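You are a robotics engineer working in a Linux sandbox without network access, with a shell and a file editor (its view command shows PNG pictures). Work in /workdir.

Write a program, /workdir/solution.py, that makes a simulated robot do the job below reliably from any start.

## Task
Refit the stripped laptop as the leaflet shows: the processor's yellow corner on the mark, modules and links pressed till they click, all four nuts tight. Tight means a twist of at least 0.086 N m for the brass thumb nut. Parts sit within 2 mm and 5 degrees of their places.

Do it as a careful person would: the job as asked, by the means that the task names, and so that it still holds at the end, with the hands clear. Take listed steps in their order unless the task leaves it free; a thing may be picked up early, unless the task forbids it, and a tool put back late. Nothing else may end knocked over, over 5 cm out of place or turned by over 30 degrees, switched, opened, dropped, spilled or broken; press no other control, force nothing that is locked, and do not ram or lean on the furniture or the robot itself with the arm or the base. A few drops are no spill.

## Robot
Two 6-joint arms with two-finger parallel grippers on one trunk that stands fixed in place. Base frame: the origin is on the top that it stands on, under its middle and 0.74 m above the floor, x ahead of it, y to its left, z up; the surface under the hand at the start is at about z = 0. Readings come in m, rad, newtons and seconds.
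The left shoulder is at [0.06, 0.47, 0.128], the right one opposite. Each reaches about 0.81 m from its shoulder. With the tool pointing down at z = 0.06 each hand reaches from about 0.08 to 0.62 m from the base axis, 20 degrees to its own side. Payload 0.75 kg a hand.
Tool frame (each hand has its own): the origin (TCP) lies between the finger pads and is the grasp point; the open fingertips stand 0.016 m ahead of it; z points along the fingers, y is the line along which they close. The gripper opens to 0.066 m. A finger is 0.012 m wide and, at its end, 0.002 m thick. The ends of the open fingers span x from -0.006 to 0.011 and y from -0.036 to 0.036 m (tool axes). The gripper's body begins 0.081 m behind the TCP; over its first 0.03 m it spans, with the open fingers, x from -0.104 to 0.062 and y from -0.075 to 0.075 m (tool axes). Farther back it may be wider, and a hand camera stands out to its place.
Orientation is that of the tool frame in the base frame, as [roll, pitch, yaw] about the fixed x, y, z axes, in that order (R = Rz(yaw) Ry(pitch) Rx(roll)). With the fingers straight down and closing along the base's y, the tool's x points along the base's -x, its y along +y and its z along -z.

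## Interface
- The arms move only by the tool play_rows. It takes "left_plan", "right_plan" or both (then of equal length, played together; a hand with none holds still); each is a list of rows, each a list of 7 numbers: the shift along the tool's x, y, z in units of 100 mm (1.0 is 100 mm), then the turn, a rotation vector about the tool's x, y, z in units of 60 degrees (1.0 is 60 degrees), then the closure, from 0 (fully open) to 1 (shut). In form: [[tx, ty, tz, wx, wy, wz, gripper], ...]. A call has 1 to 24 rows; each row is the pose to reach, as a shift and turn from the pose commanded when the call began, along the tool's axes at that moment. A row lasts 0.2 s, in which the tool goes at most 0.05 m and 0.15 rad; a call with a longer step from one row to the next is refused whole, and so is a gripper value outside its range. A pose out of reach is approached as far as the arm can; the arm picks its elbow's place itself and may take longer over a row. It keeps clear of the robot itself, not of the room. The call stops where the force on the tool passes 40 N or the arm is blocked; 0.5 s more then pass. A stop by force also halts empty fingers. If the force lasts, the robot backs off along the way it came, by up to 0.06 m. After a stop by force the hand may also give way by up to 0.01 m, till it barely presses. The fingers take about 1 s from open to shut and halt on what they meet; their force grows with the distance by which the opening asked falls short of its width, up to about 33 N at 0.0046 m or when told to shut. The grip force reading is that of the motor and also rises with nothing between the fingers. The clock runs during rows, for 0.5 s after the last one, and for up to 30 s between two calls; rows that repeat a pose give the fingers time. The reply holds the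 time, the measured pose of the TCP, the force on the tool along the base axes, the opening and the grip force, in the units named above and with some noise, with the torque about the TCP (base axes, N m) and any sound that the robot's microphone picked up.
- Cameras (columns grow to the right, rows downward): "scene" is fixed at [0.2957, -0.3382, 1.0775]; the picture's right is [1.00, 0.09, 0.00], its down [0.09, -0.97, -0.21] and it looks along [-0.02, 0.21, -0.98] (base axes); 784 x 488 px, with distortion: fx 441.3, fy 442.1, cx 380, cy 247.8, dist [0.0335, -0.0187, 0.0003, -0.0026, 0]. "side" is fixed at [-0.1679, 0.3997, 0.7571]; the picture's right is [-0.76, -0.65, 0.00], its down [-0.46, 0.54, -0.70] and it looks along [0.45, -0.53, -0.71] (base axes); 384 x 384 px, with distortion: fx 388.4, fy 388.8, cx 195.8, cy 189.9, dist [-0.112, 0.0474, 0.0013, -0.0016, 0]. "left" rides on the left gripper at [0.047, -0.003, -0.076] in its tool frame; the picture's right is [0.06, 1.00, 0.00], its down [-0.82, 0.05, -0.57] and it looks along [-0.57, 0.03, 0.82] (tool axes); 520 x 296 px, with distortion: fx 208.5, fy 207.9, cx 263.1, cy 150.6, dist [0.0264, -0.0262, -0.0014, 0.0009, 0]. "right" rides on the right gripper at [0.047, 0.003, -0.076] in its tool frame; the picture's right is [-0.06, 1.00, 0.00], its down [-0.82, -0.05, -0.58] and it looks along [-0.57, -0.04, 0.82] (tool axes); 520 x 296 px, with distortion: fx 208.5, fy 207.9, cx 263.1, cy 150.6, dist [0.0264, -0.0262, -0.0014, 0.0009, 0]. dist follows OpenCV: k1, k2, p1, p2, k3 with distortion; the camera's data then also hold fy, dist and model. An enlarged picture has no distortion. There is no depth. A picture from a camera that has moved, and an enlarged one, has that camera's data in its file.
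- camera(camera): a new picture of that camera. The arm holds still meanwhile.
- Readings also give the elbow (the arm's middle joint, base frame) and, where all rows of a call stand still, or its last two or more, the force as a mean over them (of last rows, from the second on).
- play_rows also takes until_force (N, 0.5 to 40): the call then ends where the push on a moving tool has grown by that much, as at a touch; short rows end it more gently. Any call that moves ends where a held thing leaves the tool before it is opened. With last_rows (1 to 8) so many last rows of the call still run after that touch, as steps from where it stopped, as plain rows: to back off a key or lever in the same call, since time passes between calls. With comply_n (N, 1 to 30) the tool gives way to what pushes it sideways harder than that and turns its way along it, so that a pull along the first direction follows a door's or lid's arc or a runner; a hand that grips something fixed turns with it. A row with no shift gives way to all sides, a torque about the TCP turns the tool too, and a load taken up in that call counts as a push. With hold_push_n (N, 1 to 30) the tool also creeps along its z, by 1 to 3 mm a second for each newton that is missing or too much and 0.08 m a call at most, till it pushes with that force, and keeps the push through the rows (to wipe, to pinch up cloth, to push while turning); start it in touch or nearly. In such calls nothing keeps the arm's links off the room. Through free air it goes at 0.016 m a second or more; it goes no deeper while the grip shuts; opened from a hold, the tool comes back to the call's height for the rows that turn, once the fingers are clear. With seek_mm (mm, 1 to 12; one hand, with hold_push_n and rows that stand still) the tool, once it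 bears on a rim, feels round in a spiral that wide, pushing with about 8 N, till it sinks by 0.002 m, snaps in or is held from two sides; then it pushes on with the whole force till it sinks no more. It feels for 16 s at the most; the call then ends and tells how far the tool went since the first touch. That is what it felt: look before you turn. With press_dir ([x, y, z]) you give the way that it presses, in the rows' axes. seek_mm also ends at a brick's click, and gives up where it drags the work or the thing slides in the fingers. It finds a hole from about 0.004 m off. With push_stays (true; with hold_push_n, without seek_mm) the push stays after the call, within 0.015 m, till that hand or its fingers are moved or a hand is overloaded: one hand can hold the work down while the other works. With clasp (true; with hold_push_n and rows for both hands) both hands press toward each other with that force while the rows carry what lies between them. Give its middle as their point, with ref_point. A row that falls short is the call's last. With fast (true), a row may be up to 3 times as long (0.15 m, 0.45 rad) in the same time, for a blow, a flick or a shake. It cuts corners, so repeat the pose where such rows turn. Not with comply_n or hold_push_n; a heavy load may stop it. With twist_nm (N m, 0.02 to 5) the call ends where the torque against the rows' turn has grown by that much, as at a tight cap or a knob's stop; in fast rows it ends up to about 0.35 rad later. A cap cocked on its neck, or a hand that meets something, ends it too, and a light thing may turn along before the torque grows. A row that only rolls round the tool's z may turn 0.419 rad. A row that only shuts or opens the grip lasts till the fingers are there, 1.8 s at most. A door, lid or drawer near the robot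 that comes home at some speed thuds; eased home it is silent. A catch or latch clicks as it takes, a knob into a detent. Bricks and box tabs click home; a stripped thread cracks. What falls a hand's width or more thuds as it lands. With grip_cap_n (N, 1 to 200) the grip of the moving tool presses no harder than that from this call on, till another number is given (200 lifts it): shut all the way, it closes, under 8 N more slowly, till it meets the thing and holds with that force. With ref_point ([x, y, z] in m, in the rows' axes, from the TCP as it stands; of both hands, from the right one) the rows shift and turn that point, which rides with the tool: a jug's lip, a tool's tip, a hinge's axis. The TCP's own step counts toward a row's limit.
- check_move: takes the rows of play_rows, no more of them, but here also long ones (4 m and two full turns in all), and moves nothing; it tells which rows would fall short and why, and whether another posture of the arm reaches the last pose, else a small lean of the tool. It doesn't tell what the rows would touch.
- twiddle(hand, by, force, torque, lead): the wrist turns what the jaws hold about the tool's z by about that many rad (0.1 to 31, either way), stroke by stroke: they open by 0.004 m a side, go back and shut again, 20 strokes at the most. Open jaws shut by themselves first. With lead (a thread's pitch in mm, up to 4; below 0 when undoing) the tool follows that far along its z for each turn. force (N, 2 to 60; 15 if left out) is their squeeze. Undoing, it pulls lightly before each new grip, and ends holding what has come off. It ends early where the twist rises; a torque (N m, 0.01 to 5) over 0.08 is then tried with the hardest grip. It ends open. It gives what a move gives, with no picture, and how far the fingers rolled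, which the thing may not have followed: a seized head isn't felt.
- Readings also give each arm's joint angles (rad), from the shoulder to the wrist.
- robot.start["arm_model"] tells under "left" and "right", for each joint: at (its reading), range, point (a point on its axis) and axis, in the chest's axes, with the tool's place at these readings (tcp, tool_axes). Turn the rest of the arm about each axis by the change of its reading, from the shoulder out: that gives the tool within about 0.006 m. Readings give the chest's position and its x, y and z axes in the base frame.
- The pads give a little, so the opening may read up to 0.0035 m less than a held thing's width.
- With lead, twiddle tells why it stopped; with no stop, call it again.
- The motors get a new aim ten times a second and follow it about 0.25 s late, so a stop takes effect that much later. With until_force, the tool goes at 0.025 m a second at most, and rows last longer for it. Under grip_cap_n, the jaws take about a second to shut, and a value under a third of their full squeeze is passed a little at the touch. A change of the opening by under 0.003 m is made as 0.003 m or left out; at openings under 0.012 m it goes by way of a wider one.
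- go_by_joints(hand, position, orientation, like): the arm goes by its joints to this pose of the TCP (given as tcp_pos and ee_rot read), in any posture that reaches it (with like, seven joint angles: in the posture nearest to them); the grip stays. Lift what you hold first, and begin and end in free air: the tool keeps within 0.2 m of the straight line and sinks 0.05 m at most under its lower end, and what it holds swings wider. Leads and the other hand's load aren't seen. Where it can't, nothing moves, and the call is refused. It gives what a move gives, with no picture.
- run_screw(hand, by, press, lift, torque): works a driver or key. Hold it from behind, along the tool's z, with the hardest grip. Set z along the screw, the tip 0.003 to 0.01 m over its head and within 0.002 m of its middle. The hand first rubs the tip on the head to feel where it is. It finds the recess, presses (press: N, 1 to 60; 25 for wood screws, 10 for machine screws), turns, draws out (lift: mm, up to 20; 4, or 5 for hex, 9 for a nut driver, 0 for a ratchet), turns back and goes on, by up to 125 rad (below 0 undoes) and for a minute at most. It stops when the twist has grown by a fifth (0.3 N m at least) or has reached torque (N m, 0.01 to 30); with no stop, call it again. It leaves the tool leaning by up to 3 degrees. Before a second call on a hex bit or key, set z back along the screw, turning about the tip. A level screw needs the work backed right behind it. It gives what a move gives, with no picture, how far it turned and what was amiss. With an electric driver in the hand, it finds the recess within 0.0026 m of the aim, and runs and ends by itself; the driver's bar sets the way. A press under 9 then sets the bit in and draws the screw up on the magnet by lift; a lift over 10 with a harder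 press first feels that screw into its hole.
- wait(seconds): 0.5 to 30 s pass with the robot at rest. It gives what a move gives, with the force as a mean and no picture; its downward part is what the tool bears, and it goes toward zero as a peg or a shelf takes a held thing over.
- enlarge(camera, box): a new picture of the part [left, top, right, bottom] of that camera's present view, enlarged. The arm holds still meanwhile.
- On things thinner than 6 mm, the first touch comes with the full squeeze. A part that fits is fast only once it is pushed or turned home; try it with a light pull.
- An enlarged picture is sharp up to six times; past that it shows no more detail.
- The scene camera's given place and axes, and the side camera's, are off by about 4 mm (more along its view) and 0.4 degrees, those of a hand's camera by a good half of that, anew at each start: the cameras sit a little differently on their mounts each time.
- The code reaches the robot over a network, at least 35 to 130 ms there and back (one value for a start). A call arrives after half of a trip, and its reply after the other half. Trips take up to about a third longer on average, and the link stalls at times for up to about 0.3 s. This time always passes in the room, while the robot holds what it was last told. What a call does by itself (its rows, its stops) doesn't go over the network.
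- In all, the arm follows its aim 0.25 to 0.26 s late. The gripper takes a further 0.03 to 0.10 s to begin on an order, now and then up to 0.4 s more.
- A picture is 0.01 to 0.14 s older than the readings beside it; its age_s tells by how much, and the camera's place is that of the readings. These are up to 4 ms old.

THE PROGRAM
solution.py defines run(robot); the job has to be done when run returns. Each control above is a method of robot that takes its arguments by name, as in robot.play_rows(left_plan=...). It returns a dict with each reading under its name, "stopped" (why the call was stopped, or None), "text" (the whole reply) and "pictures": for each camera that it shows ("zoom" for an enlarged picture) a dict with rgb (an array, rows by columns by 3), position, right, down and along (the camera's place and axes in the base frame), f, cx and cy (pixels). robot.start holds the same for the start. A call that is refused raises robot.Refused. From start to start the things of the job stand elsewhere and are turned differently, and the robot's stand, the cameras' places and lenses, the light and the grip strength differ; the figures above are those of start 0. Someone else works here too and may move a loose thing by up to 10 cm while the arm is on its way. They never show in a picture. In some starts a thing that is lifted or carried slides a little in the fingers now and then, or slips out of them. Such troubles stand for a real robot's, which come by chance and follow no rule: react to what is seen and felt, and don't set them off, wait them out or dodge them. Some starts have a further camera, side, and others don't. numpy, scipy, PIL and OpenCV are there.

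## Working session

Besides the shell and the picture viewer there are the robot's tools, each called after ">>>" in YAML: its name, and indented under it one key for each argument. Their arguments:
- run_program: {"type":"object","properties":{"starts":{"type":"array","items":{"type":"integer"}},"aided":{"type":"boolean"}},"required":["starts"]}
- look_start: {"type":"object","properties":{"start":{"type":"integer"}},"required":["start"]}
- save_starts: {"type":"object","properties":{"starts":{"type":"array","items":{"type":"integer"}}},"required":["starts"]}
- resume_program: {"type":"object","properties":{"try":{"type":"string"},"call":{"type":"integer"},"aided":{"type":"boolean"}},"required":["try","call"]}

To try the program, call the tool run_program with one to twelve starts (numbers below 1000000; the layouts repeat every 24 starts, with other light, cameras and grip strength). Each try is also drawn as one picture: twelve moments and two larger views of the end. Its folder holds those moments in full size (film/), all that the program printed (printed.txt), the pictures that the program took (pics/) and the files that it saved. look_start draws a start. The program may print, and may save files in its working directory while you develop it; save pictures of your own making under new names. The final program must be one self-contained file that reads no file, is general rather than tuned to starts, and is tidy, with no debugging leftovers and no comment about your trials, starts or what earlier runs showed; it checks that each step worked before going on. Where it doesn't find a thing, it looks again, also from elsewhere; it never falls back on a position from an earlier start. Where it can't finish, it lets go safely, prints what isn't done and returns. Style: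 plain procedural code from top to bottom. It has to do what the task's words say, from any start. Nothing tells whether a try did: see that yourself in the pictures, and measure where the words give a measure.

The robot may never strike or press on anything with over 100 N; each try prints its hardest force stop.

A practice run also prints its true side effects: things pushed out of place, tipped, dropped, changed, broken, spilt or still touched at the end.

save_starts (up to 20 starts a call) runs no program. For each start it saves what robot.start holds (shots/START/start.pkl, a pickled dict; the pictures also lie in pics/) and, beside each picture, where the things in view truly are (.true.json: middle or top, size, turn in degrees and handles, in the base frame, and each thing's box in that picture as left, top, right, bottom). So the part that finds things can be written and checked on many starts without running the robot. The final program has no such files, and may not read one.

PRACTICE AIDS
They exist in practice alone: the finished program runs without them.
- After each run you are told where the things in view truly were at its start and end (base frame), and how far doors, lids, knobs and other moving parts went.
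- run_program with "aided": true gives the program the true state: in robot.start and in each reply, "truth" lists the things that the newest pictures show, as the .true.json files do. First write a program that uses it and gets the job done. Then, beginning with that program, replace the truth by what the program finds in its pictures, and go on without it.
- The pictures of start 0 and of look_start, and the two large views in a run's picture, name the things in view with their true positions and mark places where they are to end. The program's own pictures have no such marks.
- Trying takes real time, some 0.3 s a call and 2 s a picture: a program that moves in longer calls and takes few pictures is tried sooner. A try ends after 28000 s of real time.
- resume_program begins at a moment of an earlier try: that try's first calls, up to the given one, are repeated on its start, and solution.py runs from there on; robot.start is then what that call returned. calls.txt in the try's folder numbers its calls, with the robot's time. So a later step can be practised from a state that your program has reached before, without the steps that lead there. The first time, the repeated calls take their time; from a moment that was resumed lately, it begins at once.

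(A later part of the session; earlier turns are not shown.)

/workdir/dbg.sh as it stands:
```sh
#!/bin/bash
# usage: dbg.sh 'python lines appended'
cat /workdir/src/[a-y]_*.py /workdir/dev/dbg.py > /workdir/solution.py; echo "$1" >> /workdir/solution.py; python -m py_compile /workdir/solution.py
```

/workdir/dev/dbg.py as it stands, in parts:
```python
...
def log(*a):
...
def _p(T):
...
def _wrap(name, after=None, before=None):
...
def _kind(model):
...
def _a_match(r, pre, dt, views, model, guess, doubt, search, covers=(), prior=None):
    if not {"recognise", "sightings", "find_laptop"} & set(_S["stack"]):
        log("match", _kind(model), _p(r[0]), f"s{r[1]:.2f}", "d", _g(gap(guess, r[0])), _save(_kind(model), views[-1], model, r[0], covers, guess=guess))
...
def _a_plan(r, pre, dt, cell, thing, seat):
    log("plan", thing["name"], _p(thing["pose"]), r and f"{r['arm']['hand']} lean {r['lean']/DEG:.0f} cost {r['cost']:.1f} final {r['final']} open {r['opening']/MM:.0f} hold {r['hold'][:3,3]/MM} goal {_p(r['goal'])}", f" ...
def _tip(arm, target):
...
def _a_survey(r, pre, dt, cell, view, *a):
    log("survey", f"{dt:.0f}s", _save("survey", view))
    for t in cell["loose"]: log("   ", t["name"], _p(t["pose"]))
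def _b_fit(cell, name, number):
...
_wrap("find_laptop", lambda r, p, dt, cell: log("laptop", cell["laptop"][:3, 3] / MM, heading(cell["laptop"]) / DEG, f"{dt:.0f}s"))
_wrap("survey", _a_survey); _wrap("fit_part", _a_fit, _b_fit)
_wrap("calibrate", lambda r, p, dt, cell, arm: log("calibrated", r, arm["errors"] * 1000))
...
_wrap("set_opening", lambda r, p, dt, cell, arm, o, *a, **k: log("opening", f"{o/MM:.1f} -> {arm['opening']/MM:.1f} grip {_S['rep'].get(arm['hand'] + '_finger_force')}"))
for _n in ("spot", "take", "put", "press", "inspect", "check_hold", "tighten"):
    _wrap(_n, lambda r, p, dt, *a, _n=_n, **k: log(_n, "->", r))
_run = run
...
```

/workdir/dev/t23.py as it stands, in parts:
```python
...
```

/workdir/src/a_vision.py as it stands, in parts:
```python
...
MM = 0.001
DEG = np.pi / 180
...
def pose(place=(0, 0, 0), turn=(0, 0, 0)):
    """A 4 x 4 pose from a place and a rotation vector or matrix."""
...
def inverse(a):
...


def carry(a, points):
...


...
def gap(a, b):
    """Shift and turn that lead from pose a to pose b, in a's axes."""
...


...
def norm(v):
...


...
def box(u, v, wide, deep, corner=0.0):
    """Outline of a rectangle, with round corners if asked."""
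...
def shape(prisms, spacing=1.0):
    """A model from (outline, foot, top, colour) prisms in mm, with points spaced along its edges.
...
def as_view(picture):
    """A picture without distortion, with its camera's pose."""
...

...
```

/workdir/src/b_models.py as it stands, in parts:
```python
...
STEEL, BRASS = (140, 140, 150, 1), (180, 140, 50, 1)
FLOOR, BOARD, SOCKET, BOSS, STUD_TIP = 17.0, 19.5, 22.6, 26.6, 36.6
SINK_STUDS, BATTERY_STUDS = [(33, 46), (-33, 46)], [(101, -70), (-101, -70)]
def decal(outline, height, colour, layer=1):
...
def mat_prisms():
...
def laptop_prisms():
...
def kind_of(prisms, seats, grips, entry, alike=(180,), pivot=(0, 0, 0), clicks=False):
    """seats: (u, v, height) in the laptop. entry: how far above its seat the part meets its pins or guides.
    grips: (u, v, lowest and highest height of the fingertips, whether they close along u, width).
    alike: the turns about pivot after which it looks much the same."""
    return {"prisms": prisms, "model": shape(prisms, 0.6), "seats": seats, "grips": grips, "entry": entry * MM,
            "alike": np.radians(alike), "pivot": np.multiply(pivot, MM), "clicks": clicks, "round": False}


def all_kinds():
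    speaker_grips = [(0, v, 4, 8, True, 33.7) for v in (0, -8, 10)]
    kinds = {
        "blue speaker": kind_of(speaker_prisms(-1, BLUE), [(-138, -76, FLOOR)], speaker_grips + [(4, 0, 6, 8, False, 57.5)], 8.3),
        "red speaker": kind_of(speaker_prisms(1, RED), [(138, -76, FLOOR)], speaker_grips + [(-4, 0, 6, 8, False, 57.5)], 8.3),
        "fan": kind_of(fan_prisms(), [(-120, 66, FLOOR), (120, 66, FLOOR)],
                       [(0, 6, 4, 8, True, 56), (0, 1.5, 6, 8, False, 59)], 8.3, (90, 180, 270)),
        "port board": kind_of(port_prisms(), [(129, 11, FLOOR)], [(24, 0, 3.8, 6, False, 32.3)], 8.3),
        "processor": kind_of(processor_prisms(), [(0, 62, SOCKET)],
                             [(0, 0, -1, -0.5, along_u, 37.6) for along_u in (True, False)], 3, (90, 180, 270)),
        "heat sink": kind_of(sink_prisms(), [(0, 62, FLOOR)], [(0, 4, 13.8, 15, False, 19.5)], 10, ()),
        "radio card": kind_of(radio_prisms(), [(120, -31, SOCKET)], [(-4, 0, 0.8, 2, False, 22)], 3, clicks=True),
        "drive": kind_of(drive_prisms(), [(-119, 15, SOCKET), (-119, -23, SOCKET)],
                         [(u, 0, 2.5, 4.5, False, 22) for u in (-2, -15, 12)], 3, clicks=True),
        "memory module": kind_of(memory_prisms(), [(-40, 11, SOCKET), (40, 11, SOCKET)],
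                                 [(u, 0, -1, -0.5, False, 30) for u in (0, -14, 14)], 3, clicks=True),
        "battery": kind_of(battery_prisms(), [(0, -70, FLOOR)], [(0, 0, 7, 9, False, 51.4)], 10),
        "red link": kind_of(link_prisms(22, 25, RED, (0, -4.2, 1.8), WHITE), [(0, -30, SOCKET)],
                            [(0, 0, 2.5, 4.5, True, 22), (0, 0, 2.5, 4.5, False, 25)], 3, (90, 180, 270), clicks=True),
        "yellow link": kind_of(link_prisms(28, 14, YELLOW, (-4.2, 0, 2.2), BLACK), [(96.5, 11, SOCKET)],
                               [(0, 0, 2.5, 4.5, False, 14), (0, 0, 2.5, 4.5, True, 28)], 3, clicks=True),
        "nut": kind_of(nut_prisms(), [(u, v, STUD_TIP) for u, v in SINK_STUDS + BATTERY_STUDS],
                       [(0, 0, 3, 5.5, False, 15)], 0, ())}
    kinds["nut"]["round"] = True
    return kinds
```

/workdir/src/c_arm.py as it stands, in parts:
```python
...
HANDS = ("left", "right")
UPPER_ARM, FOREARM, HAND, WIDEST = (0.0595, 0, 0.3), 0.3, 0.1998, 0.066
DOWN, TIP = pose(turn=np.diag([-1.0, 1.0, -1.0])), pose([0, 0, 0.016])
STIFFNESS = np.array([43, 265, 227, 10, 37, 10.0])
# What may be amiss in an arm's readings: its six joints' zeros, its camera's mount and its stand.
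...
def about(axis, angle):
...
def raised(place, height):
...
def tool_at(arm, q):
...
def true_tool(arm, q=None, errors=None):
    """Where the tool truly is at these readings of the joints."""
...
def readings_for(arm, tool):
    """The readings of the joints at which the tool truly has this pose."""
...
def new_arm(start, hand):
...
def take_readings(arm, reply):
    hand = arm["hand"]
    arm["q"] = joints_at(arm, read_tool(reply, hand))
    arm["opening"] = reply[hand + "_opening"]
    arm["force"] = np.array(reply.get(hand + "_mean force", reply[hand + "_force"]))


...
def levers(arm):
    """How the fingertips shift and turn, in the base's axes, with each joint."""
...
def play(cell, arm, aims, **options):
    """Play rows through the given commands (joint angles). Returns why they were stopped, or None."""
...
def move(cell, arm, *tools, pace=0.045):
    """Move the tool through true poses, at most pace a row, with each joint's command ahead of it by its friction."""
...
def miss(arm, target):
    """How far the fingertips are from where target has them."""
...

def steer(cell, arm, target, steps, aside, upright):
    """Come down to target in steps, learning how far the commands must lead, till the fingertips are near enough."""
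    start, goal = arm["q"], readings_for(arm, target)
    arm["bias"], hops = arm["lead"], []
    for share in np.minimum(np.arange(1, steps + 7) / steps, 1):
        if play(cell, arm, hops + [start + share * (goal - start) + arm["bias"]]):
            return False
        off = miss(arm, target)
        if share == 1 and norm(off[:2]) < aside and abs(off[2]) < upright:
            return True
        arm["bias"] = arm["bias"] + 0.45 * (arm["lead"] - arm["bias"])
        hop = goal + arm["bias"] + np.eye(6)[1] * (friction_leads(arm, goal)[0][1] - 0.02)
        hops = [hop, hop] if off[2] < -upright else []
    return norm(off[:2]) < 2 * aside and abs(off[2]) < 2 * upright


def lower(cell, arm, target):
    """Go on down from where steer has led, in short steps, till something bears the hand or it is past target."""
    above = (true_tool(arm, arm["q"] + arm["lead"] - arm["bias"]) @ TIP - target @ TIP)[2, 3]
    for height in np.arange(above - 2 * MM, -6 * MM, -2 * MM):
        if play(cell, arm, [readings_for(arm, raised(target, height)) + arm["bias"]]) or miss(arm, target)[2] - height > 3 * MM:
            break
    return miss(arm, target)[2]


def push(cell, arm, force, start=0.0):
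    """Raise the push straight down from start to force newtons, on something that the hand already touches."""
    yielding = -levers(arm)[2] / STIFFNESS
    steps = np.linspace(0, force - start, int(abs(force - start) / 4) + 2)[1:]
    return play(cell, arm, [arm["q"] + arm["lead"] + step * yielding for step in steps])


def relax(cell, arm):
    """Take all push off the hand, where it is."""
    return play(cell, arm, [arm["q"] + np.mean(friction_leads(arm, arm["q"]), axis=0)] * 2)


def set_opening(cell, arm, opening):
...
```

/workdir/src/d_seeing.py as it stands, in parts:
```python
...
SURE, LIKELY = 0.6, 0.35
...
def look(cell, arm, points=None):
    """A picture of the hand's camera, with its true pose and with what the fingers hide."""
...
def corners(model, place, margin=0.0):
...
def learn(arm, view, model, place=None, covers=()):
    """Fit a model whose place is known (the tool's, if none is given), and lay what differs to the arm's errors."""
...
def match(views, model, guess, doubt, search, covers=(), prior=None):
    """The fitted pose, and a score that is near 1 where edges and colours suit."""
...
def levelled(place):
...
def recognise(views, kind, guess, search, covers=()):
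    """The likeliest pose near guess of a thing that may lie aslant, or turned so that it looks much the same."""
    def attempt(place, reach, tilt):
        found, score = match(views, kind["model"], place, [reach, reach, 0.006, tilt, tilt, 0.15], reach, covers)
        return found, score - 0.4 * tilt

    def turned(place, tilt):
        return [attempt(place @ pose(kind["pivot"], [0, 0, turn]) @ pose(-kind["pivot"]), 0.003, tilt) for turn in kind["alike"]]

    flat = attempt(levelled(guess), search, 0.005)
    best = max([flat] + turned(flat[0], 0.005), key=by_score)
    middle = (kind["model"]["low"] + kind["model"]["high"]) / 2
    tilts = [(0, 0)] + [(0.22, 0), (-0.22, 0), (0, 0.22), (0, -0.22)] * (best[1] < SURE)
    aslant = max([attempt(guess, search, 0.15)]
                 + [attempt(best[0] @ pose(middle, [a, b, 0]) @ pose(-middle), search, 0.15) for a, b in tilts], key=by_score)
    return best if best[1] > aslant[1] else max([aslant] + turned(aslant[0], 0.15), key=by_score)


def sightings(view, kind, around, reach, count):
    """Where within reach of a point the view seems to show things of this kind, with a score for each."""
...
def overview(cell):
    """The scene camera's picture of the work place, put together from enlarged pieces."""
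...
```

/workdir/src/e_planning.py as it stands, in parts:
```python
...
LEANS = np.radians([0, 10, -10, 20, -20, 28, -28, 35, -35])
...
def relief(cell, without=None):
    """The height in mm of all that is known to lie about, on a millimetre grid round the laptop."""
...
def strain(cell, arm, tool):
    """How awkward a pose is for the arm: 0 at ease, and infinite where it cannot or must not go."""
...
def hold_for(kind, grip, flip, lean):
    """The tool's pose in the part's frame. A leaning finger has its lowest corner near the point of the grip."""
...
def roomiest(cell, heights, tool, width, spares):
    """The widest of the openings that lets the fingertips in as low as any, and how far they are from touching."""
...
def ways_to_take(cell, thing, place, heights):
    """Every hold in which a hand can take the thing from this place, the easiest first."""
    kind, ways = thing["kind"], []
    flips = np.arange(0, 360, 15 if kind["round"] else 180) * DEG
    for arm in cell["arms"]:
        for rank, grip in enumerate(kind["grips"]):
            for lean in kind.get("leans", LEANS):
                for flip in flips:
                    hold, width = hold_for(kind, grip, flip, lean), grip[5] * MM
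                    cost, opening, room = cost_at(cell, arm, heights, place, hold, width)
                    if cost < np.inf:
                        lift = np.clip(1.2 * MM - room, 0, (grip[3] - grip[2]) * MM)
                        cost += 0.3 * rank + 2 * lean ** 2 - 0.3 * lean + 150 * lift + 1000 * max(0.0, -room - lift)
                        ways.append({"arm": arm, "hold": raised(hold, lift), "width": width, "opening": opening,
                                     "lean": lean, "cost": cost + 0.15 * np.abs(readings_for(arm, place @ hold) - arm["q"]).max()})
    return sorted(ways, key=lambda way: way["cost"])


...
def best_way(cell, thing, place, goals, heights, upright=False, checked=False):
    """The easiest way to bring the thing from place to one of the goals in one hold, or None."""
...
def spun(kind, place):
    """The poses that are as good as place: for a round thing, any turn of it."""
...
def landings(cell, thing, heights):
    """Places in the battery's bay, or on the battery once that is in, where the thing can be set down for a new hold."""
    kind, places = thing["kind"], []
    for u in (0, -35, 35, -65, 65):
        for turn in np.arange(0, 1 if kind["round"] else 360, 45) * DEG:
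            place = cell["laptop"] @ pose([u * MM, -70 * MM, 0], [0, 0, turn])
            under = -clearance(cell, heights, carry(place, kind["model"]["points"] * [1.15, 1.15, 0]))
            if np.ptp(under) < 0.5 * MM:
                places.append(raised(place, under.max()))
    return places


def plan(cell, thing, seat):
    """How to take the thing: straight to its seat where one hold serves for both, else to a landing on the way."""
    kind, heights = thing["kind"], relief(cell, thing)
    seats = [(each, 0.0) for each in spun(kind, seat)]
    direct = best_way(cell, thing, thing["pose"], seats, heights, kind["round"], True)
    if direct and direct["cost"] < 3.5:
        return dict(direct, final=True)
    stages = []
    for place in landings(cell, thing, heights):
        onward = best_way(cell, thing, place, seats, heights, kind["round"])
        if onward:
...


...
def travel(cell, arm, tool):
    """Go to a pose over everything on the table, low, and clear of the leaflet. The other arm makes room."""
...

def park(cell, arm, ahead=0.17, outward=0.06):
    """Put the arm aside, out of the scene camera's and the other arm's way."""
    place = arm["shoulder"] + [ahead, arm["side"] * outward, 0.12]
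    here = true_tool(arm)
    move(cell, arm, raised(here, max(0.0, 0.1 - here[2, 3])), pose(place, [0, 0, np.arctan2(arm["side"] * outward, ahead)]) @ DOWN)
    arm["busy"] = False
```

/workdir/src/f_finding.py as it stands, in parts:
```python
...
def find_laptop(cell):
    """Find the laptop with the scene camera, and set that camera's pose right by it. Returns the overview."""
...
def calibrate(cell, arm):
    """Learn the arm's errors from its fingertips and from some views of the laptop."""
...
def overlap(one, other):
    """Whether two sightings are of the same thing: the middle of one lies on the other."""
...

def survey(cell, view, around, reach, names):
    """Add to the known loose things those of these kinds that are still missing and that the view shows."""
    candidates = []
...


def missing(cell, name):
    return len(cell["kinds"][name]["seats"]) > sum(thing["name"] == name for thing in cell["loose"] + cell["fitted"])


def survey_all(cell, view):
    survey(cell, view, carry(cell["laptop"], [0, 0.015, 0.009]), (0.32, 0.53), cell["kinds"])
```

```bash
cd /workdir && sed -i 's/\* (best\[1\] < SURE)/* int(best[1] < SURE)/' src/d_seeing.py && cd dev && timeout 500 python -u t24.py 021_start14 021_start3 021_start5 | grep -v learn; timeout 500 python -u t24.py 021_start14 | grep learn | tail -8
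```

```text
d012_rmemorymodule [-330.23   22.86   13.92] h-0.1 t0.0 s0.86    was [-330.2 22.8 13.9 h-0.1 t0.2] s0.86
d013_memorymodule [-330.06   22.69   13.62] h-0.1 t0.2 s0.84    was [-330.1 22.6 13.8 h-0.1 t0.2] s0.84
d015_memorymodule [-40.78  10.6   38.27] h0.0 t1.2 s0.77    was [-40.9 10.5 38.5 h0.0 t1.1] s0.77
d017_memorymodule [-39.87  11.34  24.02] h-0.0 t0.9 s0.85    was [-40.0 11.3 24.2 h-0.0 t0.9] s0.85
d019_memorymodule [-39.8   11.17  22.58] h-0.1 t1.1 s0.86    was [-39.8 11.1 22.6 h-0.1 t1.3] s0.86
d020_rdrive [238.37 168.23  14.01] h0.0 t0.4 s0.87    was [238.5 168.2 14.2 h0.0 t0.7] s0.87
d021_drive [238.51 168.24  14.65] h0.1 t0.7 s0.85    was [238.5 168.2 14.7 h0.1 t0.7] s0.85
d023_drive [-119.38   21.88   42.98] h0.2 t0.8 s0.74    was [-119.4 21.9 43.0 h0.1 t0.9] s0.73
d025_drive [-122.09   14.86   38.61] h0.4 t0.5 s0.77    was [-122.1 14.8 38.6 h0.4 t0.5] s0.76
d027_drive [-120.21   18.46   38.85] h-0.1 t0.7 s0.76    was [-120.2 18.4 38.9 h-0.1 t0.7] s0.76
d029_drive [-121.91   16.48   40.64] h0.6 t0.5 s0.76    was [-121.9 16.4 40.6 h0.6 t0.5] s0.75
d031_drive [-122.62   16.89   42.69] h0.4 t0.5 s0.76    was [-122.6 16.9 42.7 h0.4 t0.5] s0.75
d033_drive [-118.57   15.02   23.23] h0.4 t0.6 s0.86    was [-118.6 15.0 23.2 h0.4 t0.6] s0.86
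d034_rredlink [412.77 -64.94   5.92] h56.0 t0.1 s0.73    was [412.8 -64.9 7.1 h56.0 t4.8] s0.64
d035_redlink [412.82 -65.19   5.83] h56.1 t0.8 s0.66    was [413.2 -65.4 8.4 h55.8 t9.0] s0.22
d036_rredlink [412.83 -65.07   6.27] h56.1 t0.9 s0.63    was [412.4 -65.8 8.1 h-123.2 t10.6] s0.55
d037_redlink [412.95 -65.44   5.85] h-123.7 t0.6 s0.48    was [413.2 -66.0 8.5 h-123.1 t11.4] s0.28
d038_rredlink [413.19 -65.46   5.84] h56.1 t0.1 s0.58    was [414.4 -64.8 9.5 h-125.4 t10.6] s0.39
d039_redlink [412.62 -64.89   6.39] h-124.0 t0.7 s0.50    was [413.1 -64.7 8.8 h-125.0 t13.5] s0.21
d012_rbattery [-299.32  166.39    8.19] h-0.0 t0.3 s0.86    was [-299.1 166.3 8.4 h-0.0 t1.1] s0.86
d013_battery [-298.64  166.45    7.72] h-0.1 t0.7 s0.87    was [-298.8 166.5 7.7 h-0.1 t0.8] s0.85
d015_battery [ -2.68 -69.71  38.77] h0.1 t0.4 s0.73    was [-2.7 -69.7 38.8 h0.1 t0.5] s0.72
d017_battery [ -2.64 -71.49  33.42] h0.0 t0.8 s0.69    was [-2.6 -71.5 33.4 h0.0 t0.9] s0.70
d019_battery [ -1.66 -71.63  37.71] h-0.1 t0.7 s0.60    was [-1.6 -71.6 37.7 h-0.1 t0.7] s0.60
d021_battery [  0.43 -70.26  17.22] h-0.1 t0.3 s0.83    was [0.2 -70.2 17.3 h-0.1 t0.4] s0.82
d022_rnut [ 100.86 -222.15    1.3 ] h94.7 t0.1 s0.78    was [101.0 -221.9 2.3 h94.1 t1.4] s0.78
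d023_nut [ 100.48 -222.13    0.12] h94.2 t0.0 s0.51    was [100.6 -222.0 -0.0 h94.3 t1.2] s0.52
d025_nut [ 35.12 -62.26  43.17] h39.7 t0.0 s0.44    was [35.2 -62.1 43.0 h39.7 t1.3] s0.45
d027_nut [ 34.81 -69.54  30.61] h40.1 t0.1 s0.57    was [34.8 -69.6 30.8 h40.2 t0.9] s0.56
d028_rnut [ 33.78 -67.32  32.05] h39.9 t0.0 s0.70    was [33.6 -67.4 32.3 h39.7 t0.8] s0.68
d029_nut [ 34.01 -67.78  32.27] h39.6 t0.3 s0.60    was [33.9 -67.8 32.3 h39.3 t0.3] s0.58
d031_nut [105.5  -71.09  48.77] h20.2 t0.2 s-0.17    was [102.9 -68.8 46.0 h20.0 t0.6] s0.52
d033_nut [100.42 -70.22  31.6 ] h20.0 t0.2 s0.59    was [100.6 -70.2 30.9 h20.2 t0.7] s0.61
d012_rprocessor [315.48  74.59  13.88] h-0.1 t0.2 s0.82    was [315.4 74.4 14.2 h-0.2 t0.5] s0.87
d013_processor [315.16  74.57  14.2 ] h-0.2 t0.9 s0.86    was [315.1 74.4 14.3 h-0.2 t0.4] s0.81
d015_processor [-0.57 60.05 42.86] h0.3 t1.1 s0.69    was [-0.6 60.0 42.9 h0.3 t1.2] s0.64
d017_processor [ 0.51 61.94 40.93] h0.1 t0.3 s0.70    was [0.5 61.9 40.9 h0.1 t0.3] s0.66
d019_processor [-0.12 62.26 22.44] h0.1 t0.2 s0.82    was [-0.2 62.2 22.4 h0.1 t0.3] s0.81
d020_rheatsink [  2.16 144.85   7.04] h0.2 t0.1 s0.75    was [2.1 144.9 7.0 h0.1 t0.2] s0.77
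d021_heatsink [  1.85 144.85   6.73] h0.2 t0.3 s0.75    was [1.8 144.8 6.6 h0.1 t0.2] s0.76
d023_heatsink [ 0.31 63.25 45.66] h-0.2 t0.3 s0.70    was [0.3 63.2 45.7 h-0.2 t0.2] s0.75
d025_heatsink [-0.21 61.63 17.81] h0.1 t0.2 s0.79    was [-0.3 61.6 17.5 h0.0 t0.2] s0.79
d026_rnut [ -13.46 -172.68    2.27] h90.7 t0.0 s0.84    was [-13.4 -172.8 2.3 h90.7 t1.0] s0.84
d027_nut [ -13.96 -172.84    0.24] h90.7 t0.4 s0.55    was [-13.9 -172.9 -0.3 h90.5 t1.0] s0.59
d029_nut [ 67.27 -69.01  35.82] h40.3 t0.1 s0.64    was [67.2 -68.9 35.8 h40.3 t0.7] s0.64
d031_nut [ 65.72 -70.12  17.55] h40.0 t0.4 s0.64    was [65.7 -70.2 17.6 h39.8 t0.5] s0.64
d032_rnut [ 65.22 -69.95  18.19] h39.4 t0.0 s0.74    was [65.1 -70.0 18.2 h40.8 t0.3] s0.76
d033_nut [ 65.06 -69.89  17.64] h40.6 t0.2 s0.58    was [65.0 -69.9 17.7 h40.4 t0.3] s0.58
d035_nut [35.82 45.54 54.24] h19.6 t0.3 s0.55    was [35.7 45.5 54.3 h19.6 t0.4] s0.55
d016_learn 0.84 [0.06 0.08 0.09] [-0.02 -0.01 -0.02]
d018_learn 0.87 [ 0.04 -0.04  0.01] [-0.02  0.01  0.  ]
d022_learn 0.79 [ 0.02  0.04 -0.06] [-0.02 -0.09 -0.01]
d024_learn 0.78 [ 0.03  0.04 -0.02] [-0.01 -0.05  0.01]
d026_learn 0.77 [ 0.01  0.03 -0.  ] [-0.01 -0.04  0.01]
d028_learn 0.80 [ 0.02 -0.02 -0.03] [-0.01 -0.01  0.  ]
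d030_learn 0.79 [0.03 0.   0.02] [-0.01  0.01  0.01]
d032_learn 0.83 [ 0.02 -0.02 -0.  ] [-0.02 -0.02 -0.  ]
```

```bash
cd /workdir && python - <<'EOF'
def sub(f,a,b):
    s=open(f).read();assert a in s,(f,a);open(f,'w').write(s.replace(a,b))
def cut(f,a,b,new):
    s=open(f).read();i=s.index(a);j=s.index(b,i) if b else len(s);open(f,'w').write(s[:i]+new+s[j:])
C='src/c_arm.py'
cut(C,'def steer','def push','''def steer(cell, arm, target, steps, aside, upright):
    """Come down to target in steps, learning how far the commands must lead, till the fingertips are near enough."""
    start, goal = arm["q"], readings_for(arm, target)
    arm["bias"] = arm["lead"]
    for share in 1 - np.maximum(1 - np.arange(1, steps + 6) / steps, 0) ** 1.5:
        if play(cell, arm, [start + share * (goal - start) + arm["bias"]]):
            return False
        off = miss(arm, target)
        if arm["force"][2] > 1.5 * TOUCH or share == 1 and norm(off[:2]) < aside and off[2] < upright:
            break
        arm["bias"] = arm["bias"] + 0.45 * (arm["lead"] - arm["bias"])
    return norm(off[:2]) < 2 * aside and -3 * upright < off[2] < 1.5 * upright


def lower(cell, arm, target):
    """Go on down from where steer has led, in short steps, till something bears the hand. Returns its height over target."""
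    above = (true_tool(arm, arm["q"] + arm["lead"] - arm["bias"]) @ TIP - target @ TIP)[2, 3]
    for height in np.arange(above - 2.5 * MM, -12 * MM, -2.5 * MM):
        if play(cell, arm, [readings_for(arm, raised(target, height)) + arm["bias"]]) or arm["force"][2] > TOUCH:
            break
    return miss(arm, target)[2]


''')
cut(C,'def push','def relax','''def push(cell, arm, force):
    """Push straight down by so many newtons more, on something that the hand already touches."""
    return play(cell, arm, [arm["q"] + arm["lead"] - share * force * levers(arm)[2] / STIFFNESS for share in (0.5, 1)])


''')
sub(C,'''STIFFNESS = np.array([43, 265, 227, 10, 37, 10.0])''','''STIFFNESS, TOUCH = np.array([43, 265, 227, 10, 37, 10.0]), 5.0''')
sub(C,'''    arm["force"] = np.array(reply.get(hand + "_mean force", reply[hand + "_force"]))''','''    arm["force"] = np.array(reply.get(hand + "_mean force", reply[hand + "_force"]))
    arm["twist"] = reply[hand + "_moment"][2]''')
B='src/b_models.py'
sub(B,'''[(0, 0, 3, 5.5, False, 15)], 0, ())}
    kinds["nut"]["round"] = True
    return kinds''','''[(0, 0, 3, 5.5, False, 15)], 0, ()),
        "toppled nut": kind_of([decal(box(0, 0, 9, 15), 7.5, BRASS)], [], [(0, 0, 3.5, 5.5, False, 15)], 0, (90,))}
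    for name, kind in kinds.items():
        kind.update(name=name.replace("toppled ", ""), round=name == "nut", toppled=name == "toppled nut")
    return kinds''')
sub(B,''', "clicks": clicks, "round": False}''',''', "clicks": clicks}''')
E='src/e_planning.py'
sub(E,'''for lean in kind.get("leans", LEANS):''','''for lean in LEANS[5:] if kind["toppled"] else LEANS:''')
sub(E,'''    seats = [(each, 0.0) for each in spun(kind, seat)]
''','''    if kind["toppled"]:
        tipped = [each @ pose([0, 0, 8.5 * MM], [0, np.pi / 3, 0]) @ pose([0, 0, -7.5 * MM], [0, 0, flip])
                  for each in landings(cell, thing, heights) for flip in (0, np.pi)]
        way = best_way(cell, thing, thing["pose"], [(each, 0.0) for each in tipped], heights, False, True)
        return way and dict(way, final=False)
    seats = [(each, 0.0) for each in spun(kind, seat)]
''')
sub(E,'''kind["model"]["points"] * [1.15, 1.15, 0]''','''kind["model"]["points"] * [1.3, 1.15, 0]''')
cut(E,'def park',None,'''def park(cell, arm, ahead=0.17, outward=0.06):
    """Put the arm aside, out of the scene camera's and the other arm's way, with its command set to its readings."""
    place = pose(arm["shoulder"] + [ahead, arm["side"] * outward, 0.12], [0, 0, np.arctan2(arm["side"] * outward, ahead)])
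    here = true_tool(arm)
    move(cell, arm, raised(here, max(0.0, 0.1 - here[2, 3])), place @ DOWN)
    here = tool_at(arm, arm["q"])
    take_readings(arm, cell["robot"].go_by_joints(hand=arm["hand"], position=here[:3, 3].tolist(),
                                                 orientation=Rotation.from_matrix(here[:3, :3]).as_euler("xyz").tolist()))
    arm["lead"], arm["busy"] = np.zeros(6), False
''')
F='src/f_finding.py'
cut(F,'def survey(',None,'''def missing(cell, name):
    return len(cell["kinds"][name]["seats"]) > sum(thing["kind"]["name"] == name for thing in cell["loose"] + cell["fitted"])


def survey(cell, view, around, reach):
    """Add to the known loose things those that are still missing and that the view shows within reach of a point."""
    candidates = []
    for kind in cell["kinds"].values():
        if missing(cell, kind["name"]):
            for place, score in sightings(view, kind, around, reach, len(kind["seats"]) + 2):
                candidates.append(({"kind": kind, "pose": place}, score))
    for thing, score in sorted(candidates, key=by_score)[::-1]:
        name = thing["kind"]["name"]
        known = cell["loose"] + [other for other in cell["fitted"] + cell["mirages"] if other["kind"]["name"] == name]
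        if score > 0.25 and missing(cell, name) and not any(overlap(thing, other) for other in known):
            cell["loose"].append(thing)


def survey_table(cell, view):
    survey(cell, view, carry(cell["laptop"], [0, 0.015, 0.009]), (0.32, 0.53))


def nearest(cell, name, seat):
    things = [thing for thing in cell["loose"] if thing["kind"]["name"] == name]
    return min(things, key=lambda thing: norm(gap(thing["pose"], seat)[:3]), default=None)


def search(cell, name, seat):
    """A loose thing of this name: one that is known, else one that the scene camera or a hand's camera finds."""
    for ahead, outward in ((0.17, 0.06), (0.02, 0.2)):
        if nearest(cell, name, seat) is None:
            for arm in cell["arms"]:
                park(cell, arm, ahead, outward)
            survey_table(cell, overview(cell))
    for arm in cell["arms"]:
        for swing, radius in [(swing, radius) for radius in (0.3, 0.48) for swing in (-1.2, -0.75, -0.3, 0.15)]:
            turn = pose(arm["shoulder"] * [1, 1, 0], [0, 0, swing * arm["side"]])
            tool = turn @ pose([radius, 0, 0.16], [0, 0, np.pi]) @ DOWN
            if nearest(cell, name, seat) is None and strain(cell, arm, tool) < np.inf:
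                travel(cell, arm, tool)
                set_opening(cell, arm, WIDEST)
                survey(cell, look(cell, arm), carry(turn, [radius, 0, 0.009]), 0.22)
    if nearest(cell, name, seat) is None:
        cell["mirages"] = []
    return nearest(cell, name, seat)


def forget(cell, thing):
    cell["loose"] = [other for other in cell["loose"] if other is not thing]
''')
EOF
cat > src/g_job.py <<'EOF'


# ------------------------------------------------------------------ taking and putting

def close_look(cell, arm, thing, margin):
    return look(cell, arm, corners(thing["kind"]["model"], thing["pose"], margin))


def spot(cell, thing, way):
    """Go over the thing and see just how it lies. Returns whether it is there."""
    arm = way["arm"]
    travel(cell, arm, raised(thing["pose"] @ way["hold"] @ pose([0, 0, -0.03]), 0.025))
    set_opening(cell, arm, WIDEST)
    view = close_look(cell, arm, thing, 0.025)
    found = [(kind, *recognise([view], kind, thing["pose"], 0.012))
             for kind in cell["kinds"].values() if kind["name"] == thing["kind"]["name"]]
    kind, place, score = max(found, key=lambda each: each[2])
    if score > LIKELY:
        thing.update(kind=kind, pose=place)
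    return score > LIKELY


def take(cell, thing, way):
    """Grip the thing and lift it. Returns whether the hand holds it."""
    arm = way["arm"]
    travel(cell, arm, raised(thing["pose"] @ way["hold"], 0.022))
    view = close_look(cell, arm, thing, 0.008)
    place, score = match([view], thing["kind"]["model"], thing["pose"], [0.002] * 3 + [0.01, 0.01, 0.03], 0.004)
    if score < 0.25:
        return False
    thing["pose"] = place
    set_opening(cell, arm, way["opening"])
    if steer(cell, arm, place @ way["hold"], 5, 1.5 * MM, 0.9 * MM):
        set_opening(cell, arm, 0)
        if -4 * MM < arm["opening"] - way["width"] < 2 * MM:
            arm["held"], arm["hold"], arm["width"] = thing, inverse(place) @ true_tool(arm), way["width"]
            arm["hold"] = arm["hold"] @ pose([0, inverse(arm["hold"])[1, 3] - inverse(way["hold"])[1, 3], 0])
            forget(cell, thing)
        else:
            set_opening(cell, arm, way["opening"])
    move(cell, arm, raised(true_tool(arm), 0.03), pace=0.008)
    return holding(arm)


def holding(arm):
    """Whether the fingers still have their thing between them."""
    if arm["held"] and arm["opening"] < 0.5 * arm["width"]:
        arm["held"] = None
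    return arm["held"] is not None


def check_hold(cell, arm):
    """See where the hand is over the laptop, and how the thing sits in the fingers."""
    thing = arm["held"]
    model = thing["kind"]["model"]
    view = look(cell, arm)
    learn(arm, view, cell["bench"], cell["laptop"], [(model, true_tool(arm, view["q"]) @ inverse(arm["hold"]))])
    thing["pose"] = true_tool(arm) @ inverse(arm["hold"])
    view = close_look(cell, arm, thing, 0.008)
    tool = true_tool(arm, view["q"])
    guess = tool @ inverse(arm["hold"])
    place, score = match([view], model, guess, [1 * MM, 1 * MM, 0.4 * MM, 0.02, 0.02, 0.02], 0.003)
    if score < 0.5:
        slid = match([view], model, guess, [0.005] * 3 + [0.15] * 3, 0.01)
        place, score = slid if slid[1] > score + 0.1 else (place, score)
    if score > 0.25:
        arm["hold"] = inverse(place) @ tool


def put(cell, arm, goal, entry, slack):
    """Set the held thing down at goal, past pins or guides that begin at the height entry.

    Returns whether it came down to within slack; the hand still grips it."""
    for _ in range(5):
        travel(cell, arm, raised(goal @ arm["hold"], entry + 0.014))
        if not holding(arm):
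            return False
        check_hold(cell, arm)
        tool = goal @ arm["hold"]
        steer(cell, arm, raised(tool, entry + 3.5 * MM), 4, 0.9 * MM, 2 * MM)
        if lower(cell, arm, tool) < slack:
            return holding(arm)
    return False


def let_go(cell, arm):
    """Open the fingers where they are, as far as there is room, and rise. Returns the thing."""
    thing, arm["held"] = arm["held"], None
    thing["pose"] = true_tool(arm) @ inverse(arm["hold"])
    relax(cell, arm)
    set_opening(cell, arm, roomiest(cell, relief(cell), true_tool(arm), arm["width"], (12, 8, 5))[0])
    move(cell, arm, raised(true_tool(arm), 0.03), pace=0.008)
    return thing


def inspect(cell, arm, thing, seat):
    """Measure where a thing that was just let go lies. Returns whether that is on its seat."""
    model = thing["kind"]["model"]
    set_opening(cell, arm, WIDEST)
    learn(arm, look(cell, arm), cell["bench"], cell["laptop"], [(model, thing["pose"])])
    view = close_look(cell, arm, thing, 0.01)
    found = [match([view], model, guess, [0.003] * 3 + [0.04] * 3, 0.004) for guess in (seat, thing["pose"])]
    thing["pose"], score = max(found, key=by_score)
    off = gap(seat, thing["pose"])
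    return score > LIKELY and norm(off[:2]) < 1.7 * MM and off[2] < 2.6 * MM and norm(off[3:]) < 3.5 * DEG


# ------------------------------------------------------------------ pressing and screwing

def press(cell, arm, thing):
    """Press on a module or link with the shut fingertips till it clicks. Returns the arm that did it."""
    top = (0, 0, thing["kind"]["model"]["high"][2] / MM, 0, False, 0)
    ways = [(each, levelled(thing["pose"]) @ hold_for(thing["kind"], top, flip, lean), 3 * lean ** 2 + 0.4 * (each is not arm))
            for each in cell["arms"] for flip in np.arange(4) * np.pi / 2 for lean in LEANS]
    arm, tool, _ = min(ways, key=lambda way: way[2] + strain(cell, *way[:2]) + 0.1 * norm(gap(true_tool(way[0]), way[1])))
    set_opening(cell, arm, 0)
    travel(cell, arm, raised(tool, 0.016))
    learn(arm, look(cell, arm), cell["bench"], cell["laptop"], [(thing["kind"]["model"], thing["pose"])])
    steer(cell, arm, raised(tool, 3.5 * MM), 4, 1.5 * MM, 2 * MM)
    lower(cell, arm, tool)
    for _ in range(9):
        if "snap" in cell["heard"] or arm["force"][2] > 32 or push(cell, arm, 4):
            break
    relax(cell, arm)
    move(cell, arm, raised(tool, 0.025), pace=0.008)
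    return arm


def roll(cell, arm, end, pace=0.4, **options):
    """Turn the wrist alone till its joint reads end."""
    start = arm["q"] + arm["lead"]
    count = int(abs(end - start[5]) / pace) + 1
    return play(cell, arm, [np.r_[start[:5], angle] for angle in np.linspace(start[5], end, count + 1)[1:]], **options)


def over_stud(arm, seat, height):
    """The tool's pose with its fingertips at this height on a stud's axis, and its wrist at the beginning of a stroke."""
    tool = pose([*seat[:2, 3], height + TIP[2, 3]]) @ DOWN
    return tool @ about(2, -STROKE - readings_for(arm, tool)[5])


def thread_on(cell, arm, seat):
    """Set the held nut on its stud and give it a first turn. Returns whether it then withstands a light pull."""
    for _ in range(4):
        goal = pose(seat[:3, 3], (over_stud(arm, seat, 0) @ inverse(arm["hold"]))[:3, :3])
        if not put(cell, arm, levelled(goal), 0, 2.5 * MM):
            return False
        roll(cell, arm, STROKE)
        relax(cell, arm)
        before, command = true_tool(arm), arm["q"] + arm["lead"]
        move(cell, arm, raised(before, 4 * MM), pace=0.002)
        if miss(arm, before)[2] < 2.2 * MM:
            return not play(cell, arm, [command] * 2) and holding(arm)
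    return False


def tighten(cell, arm, seat):
    """Turn the nut down, stroke by stroke, till it withstands the twist that is asked for."""
    for stroke in range(14):
        height = max((true_tool(arm) @ TIP)[2, 3] - 0.6 * MM, LOWEST_GRIP)
        relax(cell, arm)
        set_opening(cell, arm, arm["width"] + 7 * MM)
        roll(cell, arm, -STROKE)
        steer(cell, arm, over_stud(arm, seat, height), 1, 0.8 * MM, 1 * MM)
        set_opening(cell, arm, 0)
        if not holding(arm):
            return False
        roll(cell, arm, STROKE, twist_nm=0.1)
        if arm["q"][5] < STROKE - 0.1:
            return True
    return False


# ------------------------------------------------------------------ the job

STROKE, LOWEST_GRIP = 2.75, 35 * MM
ORDER = [("blue speaker", 0), ("red speaker", 0), ("fan", 0), ("fan", 1), ("port board", 0), ("processor", 0),
         ("heat sink", 0), ("nut", 0), ("nut", 1), ("radio card", 0), ("drive", 0), ("drive", 1), ("memory module", 0),
         ("memory module", 1), ("battery", 0), ("nut", 2), ("nut", 3), ("red link", 0), ("yellow link", 0)]


def fetch(cell, name, seat):
    """Find a part of this name and take it. Returns the way in which it is held, or None."""
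    thing = search(cell, name, seat)
    way = thing and plan(cell, thing, seat)
    if way and not spot(cell, thing, way):
        forget(cell, thing)
        cell["mirages"].append(thing)
        return None
    way = way and plan(cell, thing, seat)
    return way if way and take(cell, thing, way) else None


def make_fast(cell, arm, seat):
    """Seat the held part, and press it home or tighten it. Returns whether that is done."""
    thing, kind = arm["held"], arm["held"]["kind"]
    cell["heard"] = []
    if kind["round"]:
        done = thread_on(cell, arm, seat) and tighten(cell, arm, seat)
        seat = pose([*seat[:2, 3], NUT_FOOT * MM], levelled(true_tool(arm) @ inverse(arm["hold"]))[:3, :3])
    else:
        put(cell, arm, seat, kind["entry"], (3.2 if kind["clicks"] else 2.2) * MM)
        done = True
    if not holding(arm):
        return False
    done = inspect(cell, arm, let_go(cell, arm), seat) and done
    for _ in range(3):
        if done and kind["clicks"] and "snap" not in cell["heard"]:
            arm = press(cell, arm, thing)
            done = inspect(cell, arm, thing, seat)
    done = done and ("snap" in cell["heard"] or not kind["clicks"])
    if done:
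        add_to_bench(cell, thing, seat)
    else:
        cell["loose"].append(thing)
    return done


def add_to_bench(cell, thing, seat):
    u, v, height = gap(cell["laptop"], seat)[:3] / MM
    cell["prisms"] += [(outline + [u, v], foot + height, top + height, colour) for outline, foot, top, colour in thing["kind"]["prisms"]]
    cell["bench"] = shape(cell["prisms"], 1.5)
    cell["fitted"].append(thing)


def fit_part(cell, name, number):
    """Bring a part of this name to its seat, by way of a new hold where one won't do. Returns whether that worked."""
    seat = cell["laptop"] @ pose(np.array(cell["kinds"][name]["seats"][number]) * MM)
    for _ in range(8):
        way = fetch(cell, name, seat)
        if way and way["final"]:
            if make_fast(cell, way["arm"], seat):
                return True
        elif way:
            put(cell, way["arm"], way["goal"], 0, 0.006)
            if holding(way["arm"]):
                thing = let_go(cell, way["arm"])
                cell["loose"].append({"kind": cell["kinds"][name], "pose": levelled(thing["pose"])})
    return False


def run(robot):
    cell = {"robot": robot, "arms": [new_arm(robot.start, hand) for hand in HANDS], "kinds": all_kinds(),
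            "scene": as_view(robot.start["pictures"]["scene"]), "mat": shape(mat_prisms(), 50), "prisms": laptop_prisms(),
            "bench": shape(laptop_prisms(), 1.5), "loose": [], "fitted": [], "mirages": [], "rests": [], "heard": []}
    for arm in cell["arms"]:
        park(cell, arm)
    survey_table(cell, find_laptop(cell))
    for arm in cell["arms"]:
        calibrate(cell, arm)
    for name, number in ORDER:
        if not fit_part(cell, name, number):
            print("Not done:", name)
    for arm in cell["arms"]:
        park(cell, arm)
EOF
sed -i 's/^FLOOR, BOARD, SOCKET, BOSS, STUD_TIP = 17.0, 19.5, 22.6, 26.6, 36.6/FLOOR, BOARD, SOCKET, BOSS, NUT_FOOT, STUD_TIP = 17.0, 19.5, 22.6, 26.6, 29.8, 36.6/' src/b_models.py
python - <<'EOF'
def sub(f,a,b):
    s=open(f).read();assert a in s,(f,a);open(f,'w').write(s.replace(a,b))
D='/workdir/dev/dbg.py'
sub(D,'thing["name"]','thing["kind"]["name"]');sub(D,'log("   ", t["name"], _p(t["pose"]))','log("   ", _kind(t["kind"]["model"]), _p(t["pose"]))')
sub(D,'''("spot", "take", "put", "press", "inspect", "check_hold", "tighten"):
    _wrap(_n, lambda r, p, dt, *a, _n=_n, **k: log(_n, "->", r))''','''("spot", "take", "put", "inspect", "tighten", "thread_on"):
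    _wrap(_n, lambda r, p, dt, *a, _n=_n, **k: log(_n, "->", r))
_wrap("roll", lambda r, p, dt, cell, arm, end, *a, **k: log("roll", end, r and r[:60], f"q6 {arm['q'][5]:.3f} twist {arm['twist']} tip", (inverse(cell["laptop"]) @ true_tool(arm) @ TIP)[:3, 3] / MM, "lead", arm["lead"] * 1000, "F", arm["force"], f"{arm['opening']/MM:.1f}"))
_wrap("move", lambda r, p, dt, cell, arm, *t, **k: _S["stack"][-1:] == ["thread_on"] and log("pull", _tip(arm, t[-1])))''')
sub(D,'''if not {"recognise", "sightings", "find_laptop"}''','''if not {"recognise", "sightings", "find_laptop"}''')
sub(D,'''    for t in cell["loose"]: log''','''    for t in cell["loose"][pre:]: log''');sub(D,'_wrap("survey", _a_survey)','_wrap("survey", _a_survey, lambda cell, *a: len(cell["loose"]))')
EOF
./dbg.sh '
_t=tighten
def tighten(cell,arm,seat):
    r=_t(cell,arm,seat);_dump(cell)
    if START!=14: return r
    def yaw():
        look(cell,arm);return _truth("nut",seat)
    log(yaw())
    for step,n in ((0.004,10),(0.012,12),(0.1,4)):
        for i in range(n):
            roll(cell,arm,arm["q"][5]+arm["lead"][5]+step);log(yaw(),cell["heard"])
    return r
ORDER={14:[("battery",0),("nut",3),("red link",0),("port board",0),("yellow link",0)]}.get(START,ORDER)'
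```

```text
(no output)
```

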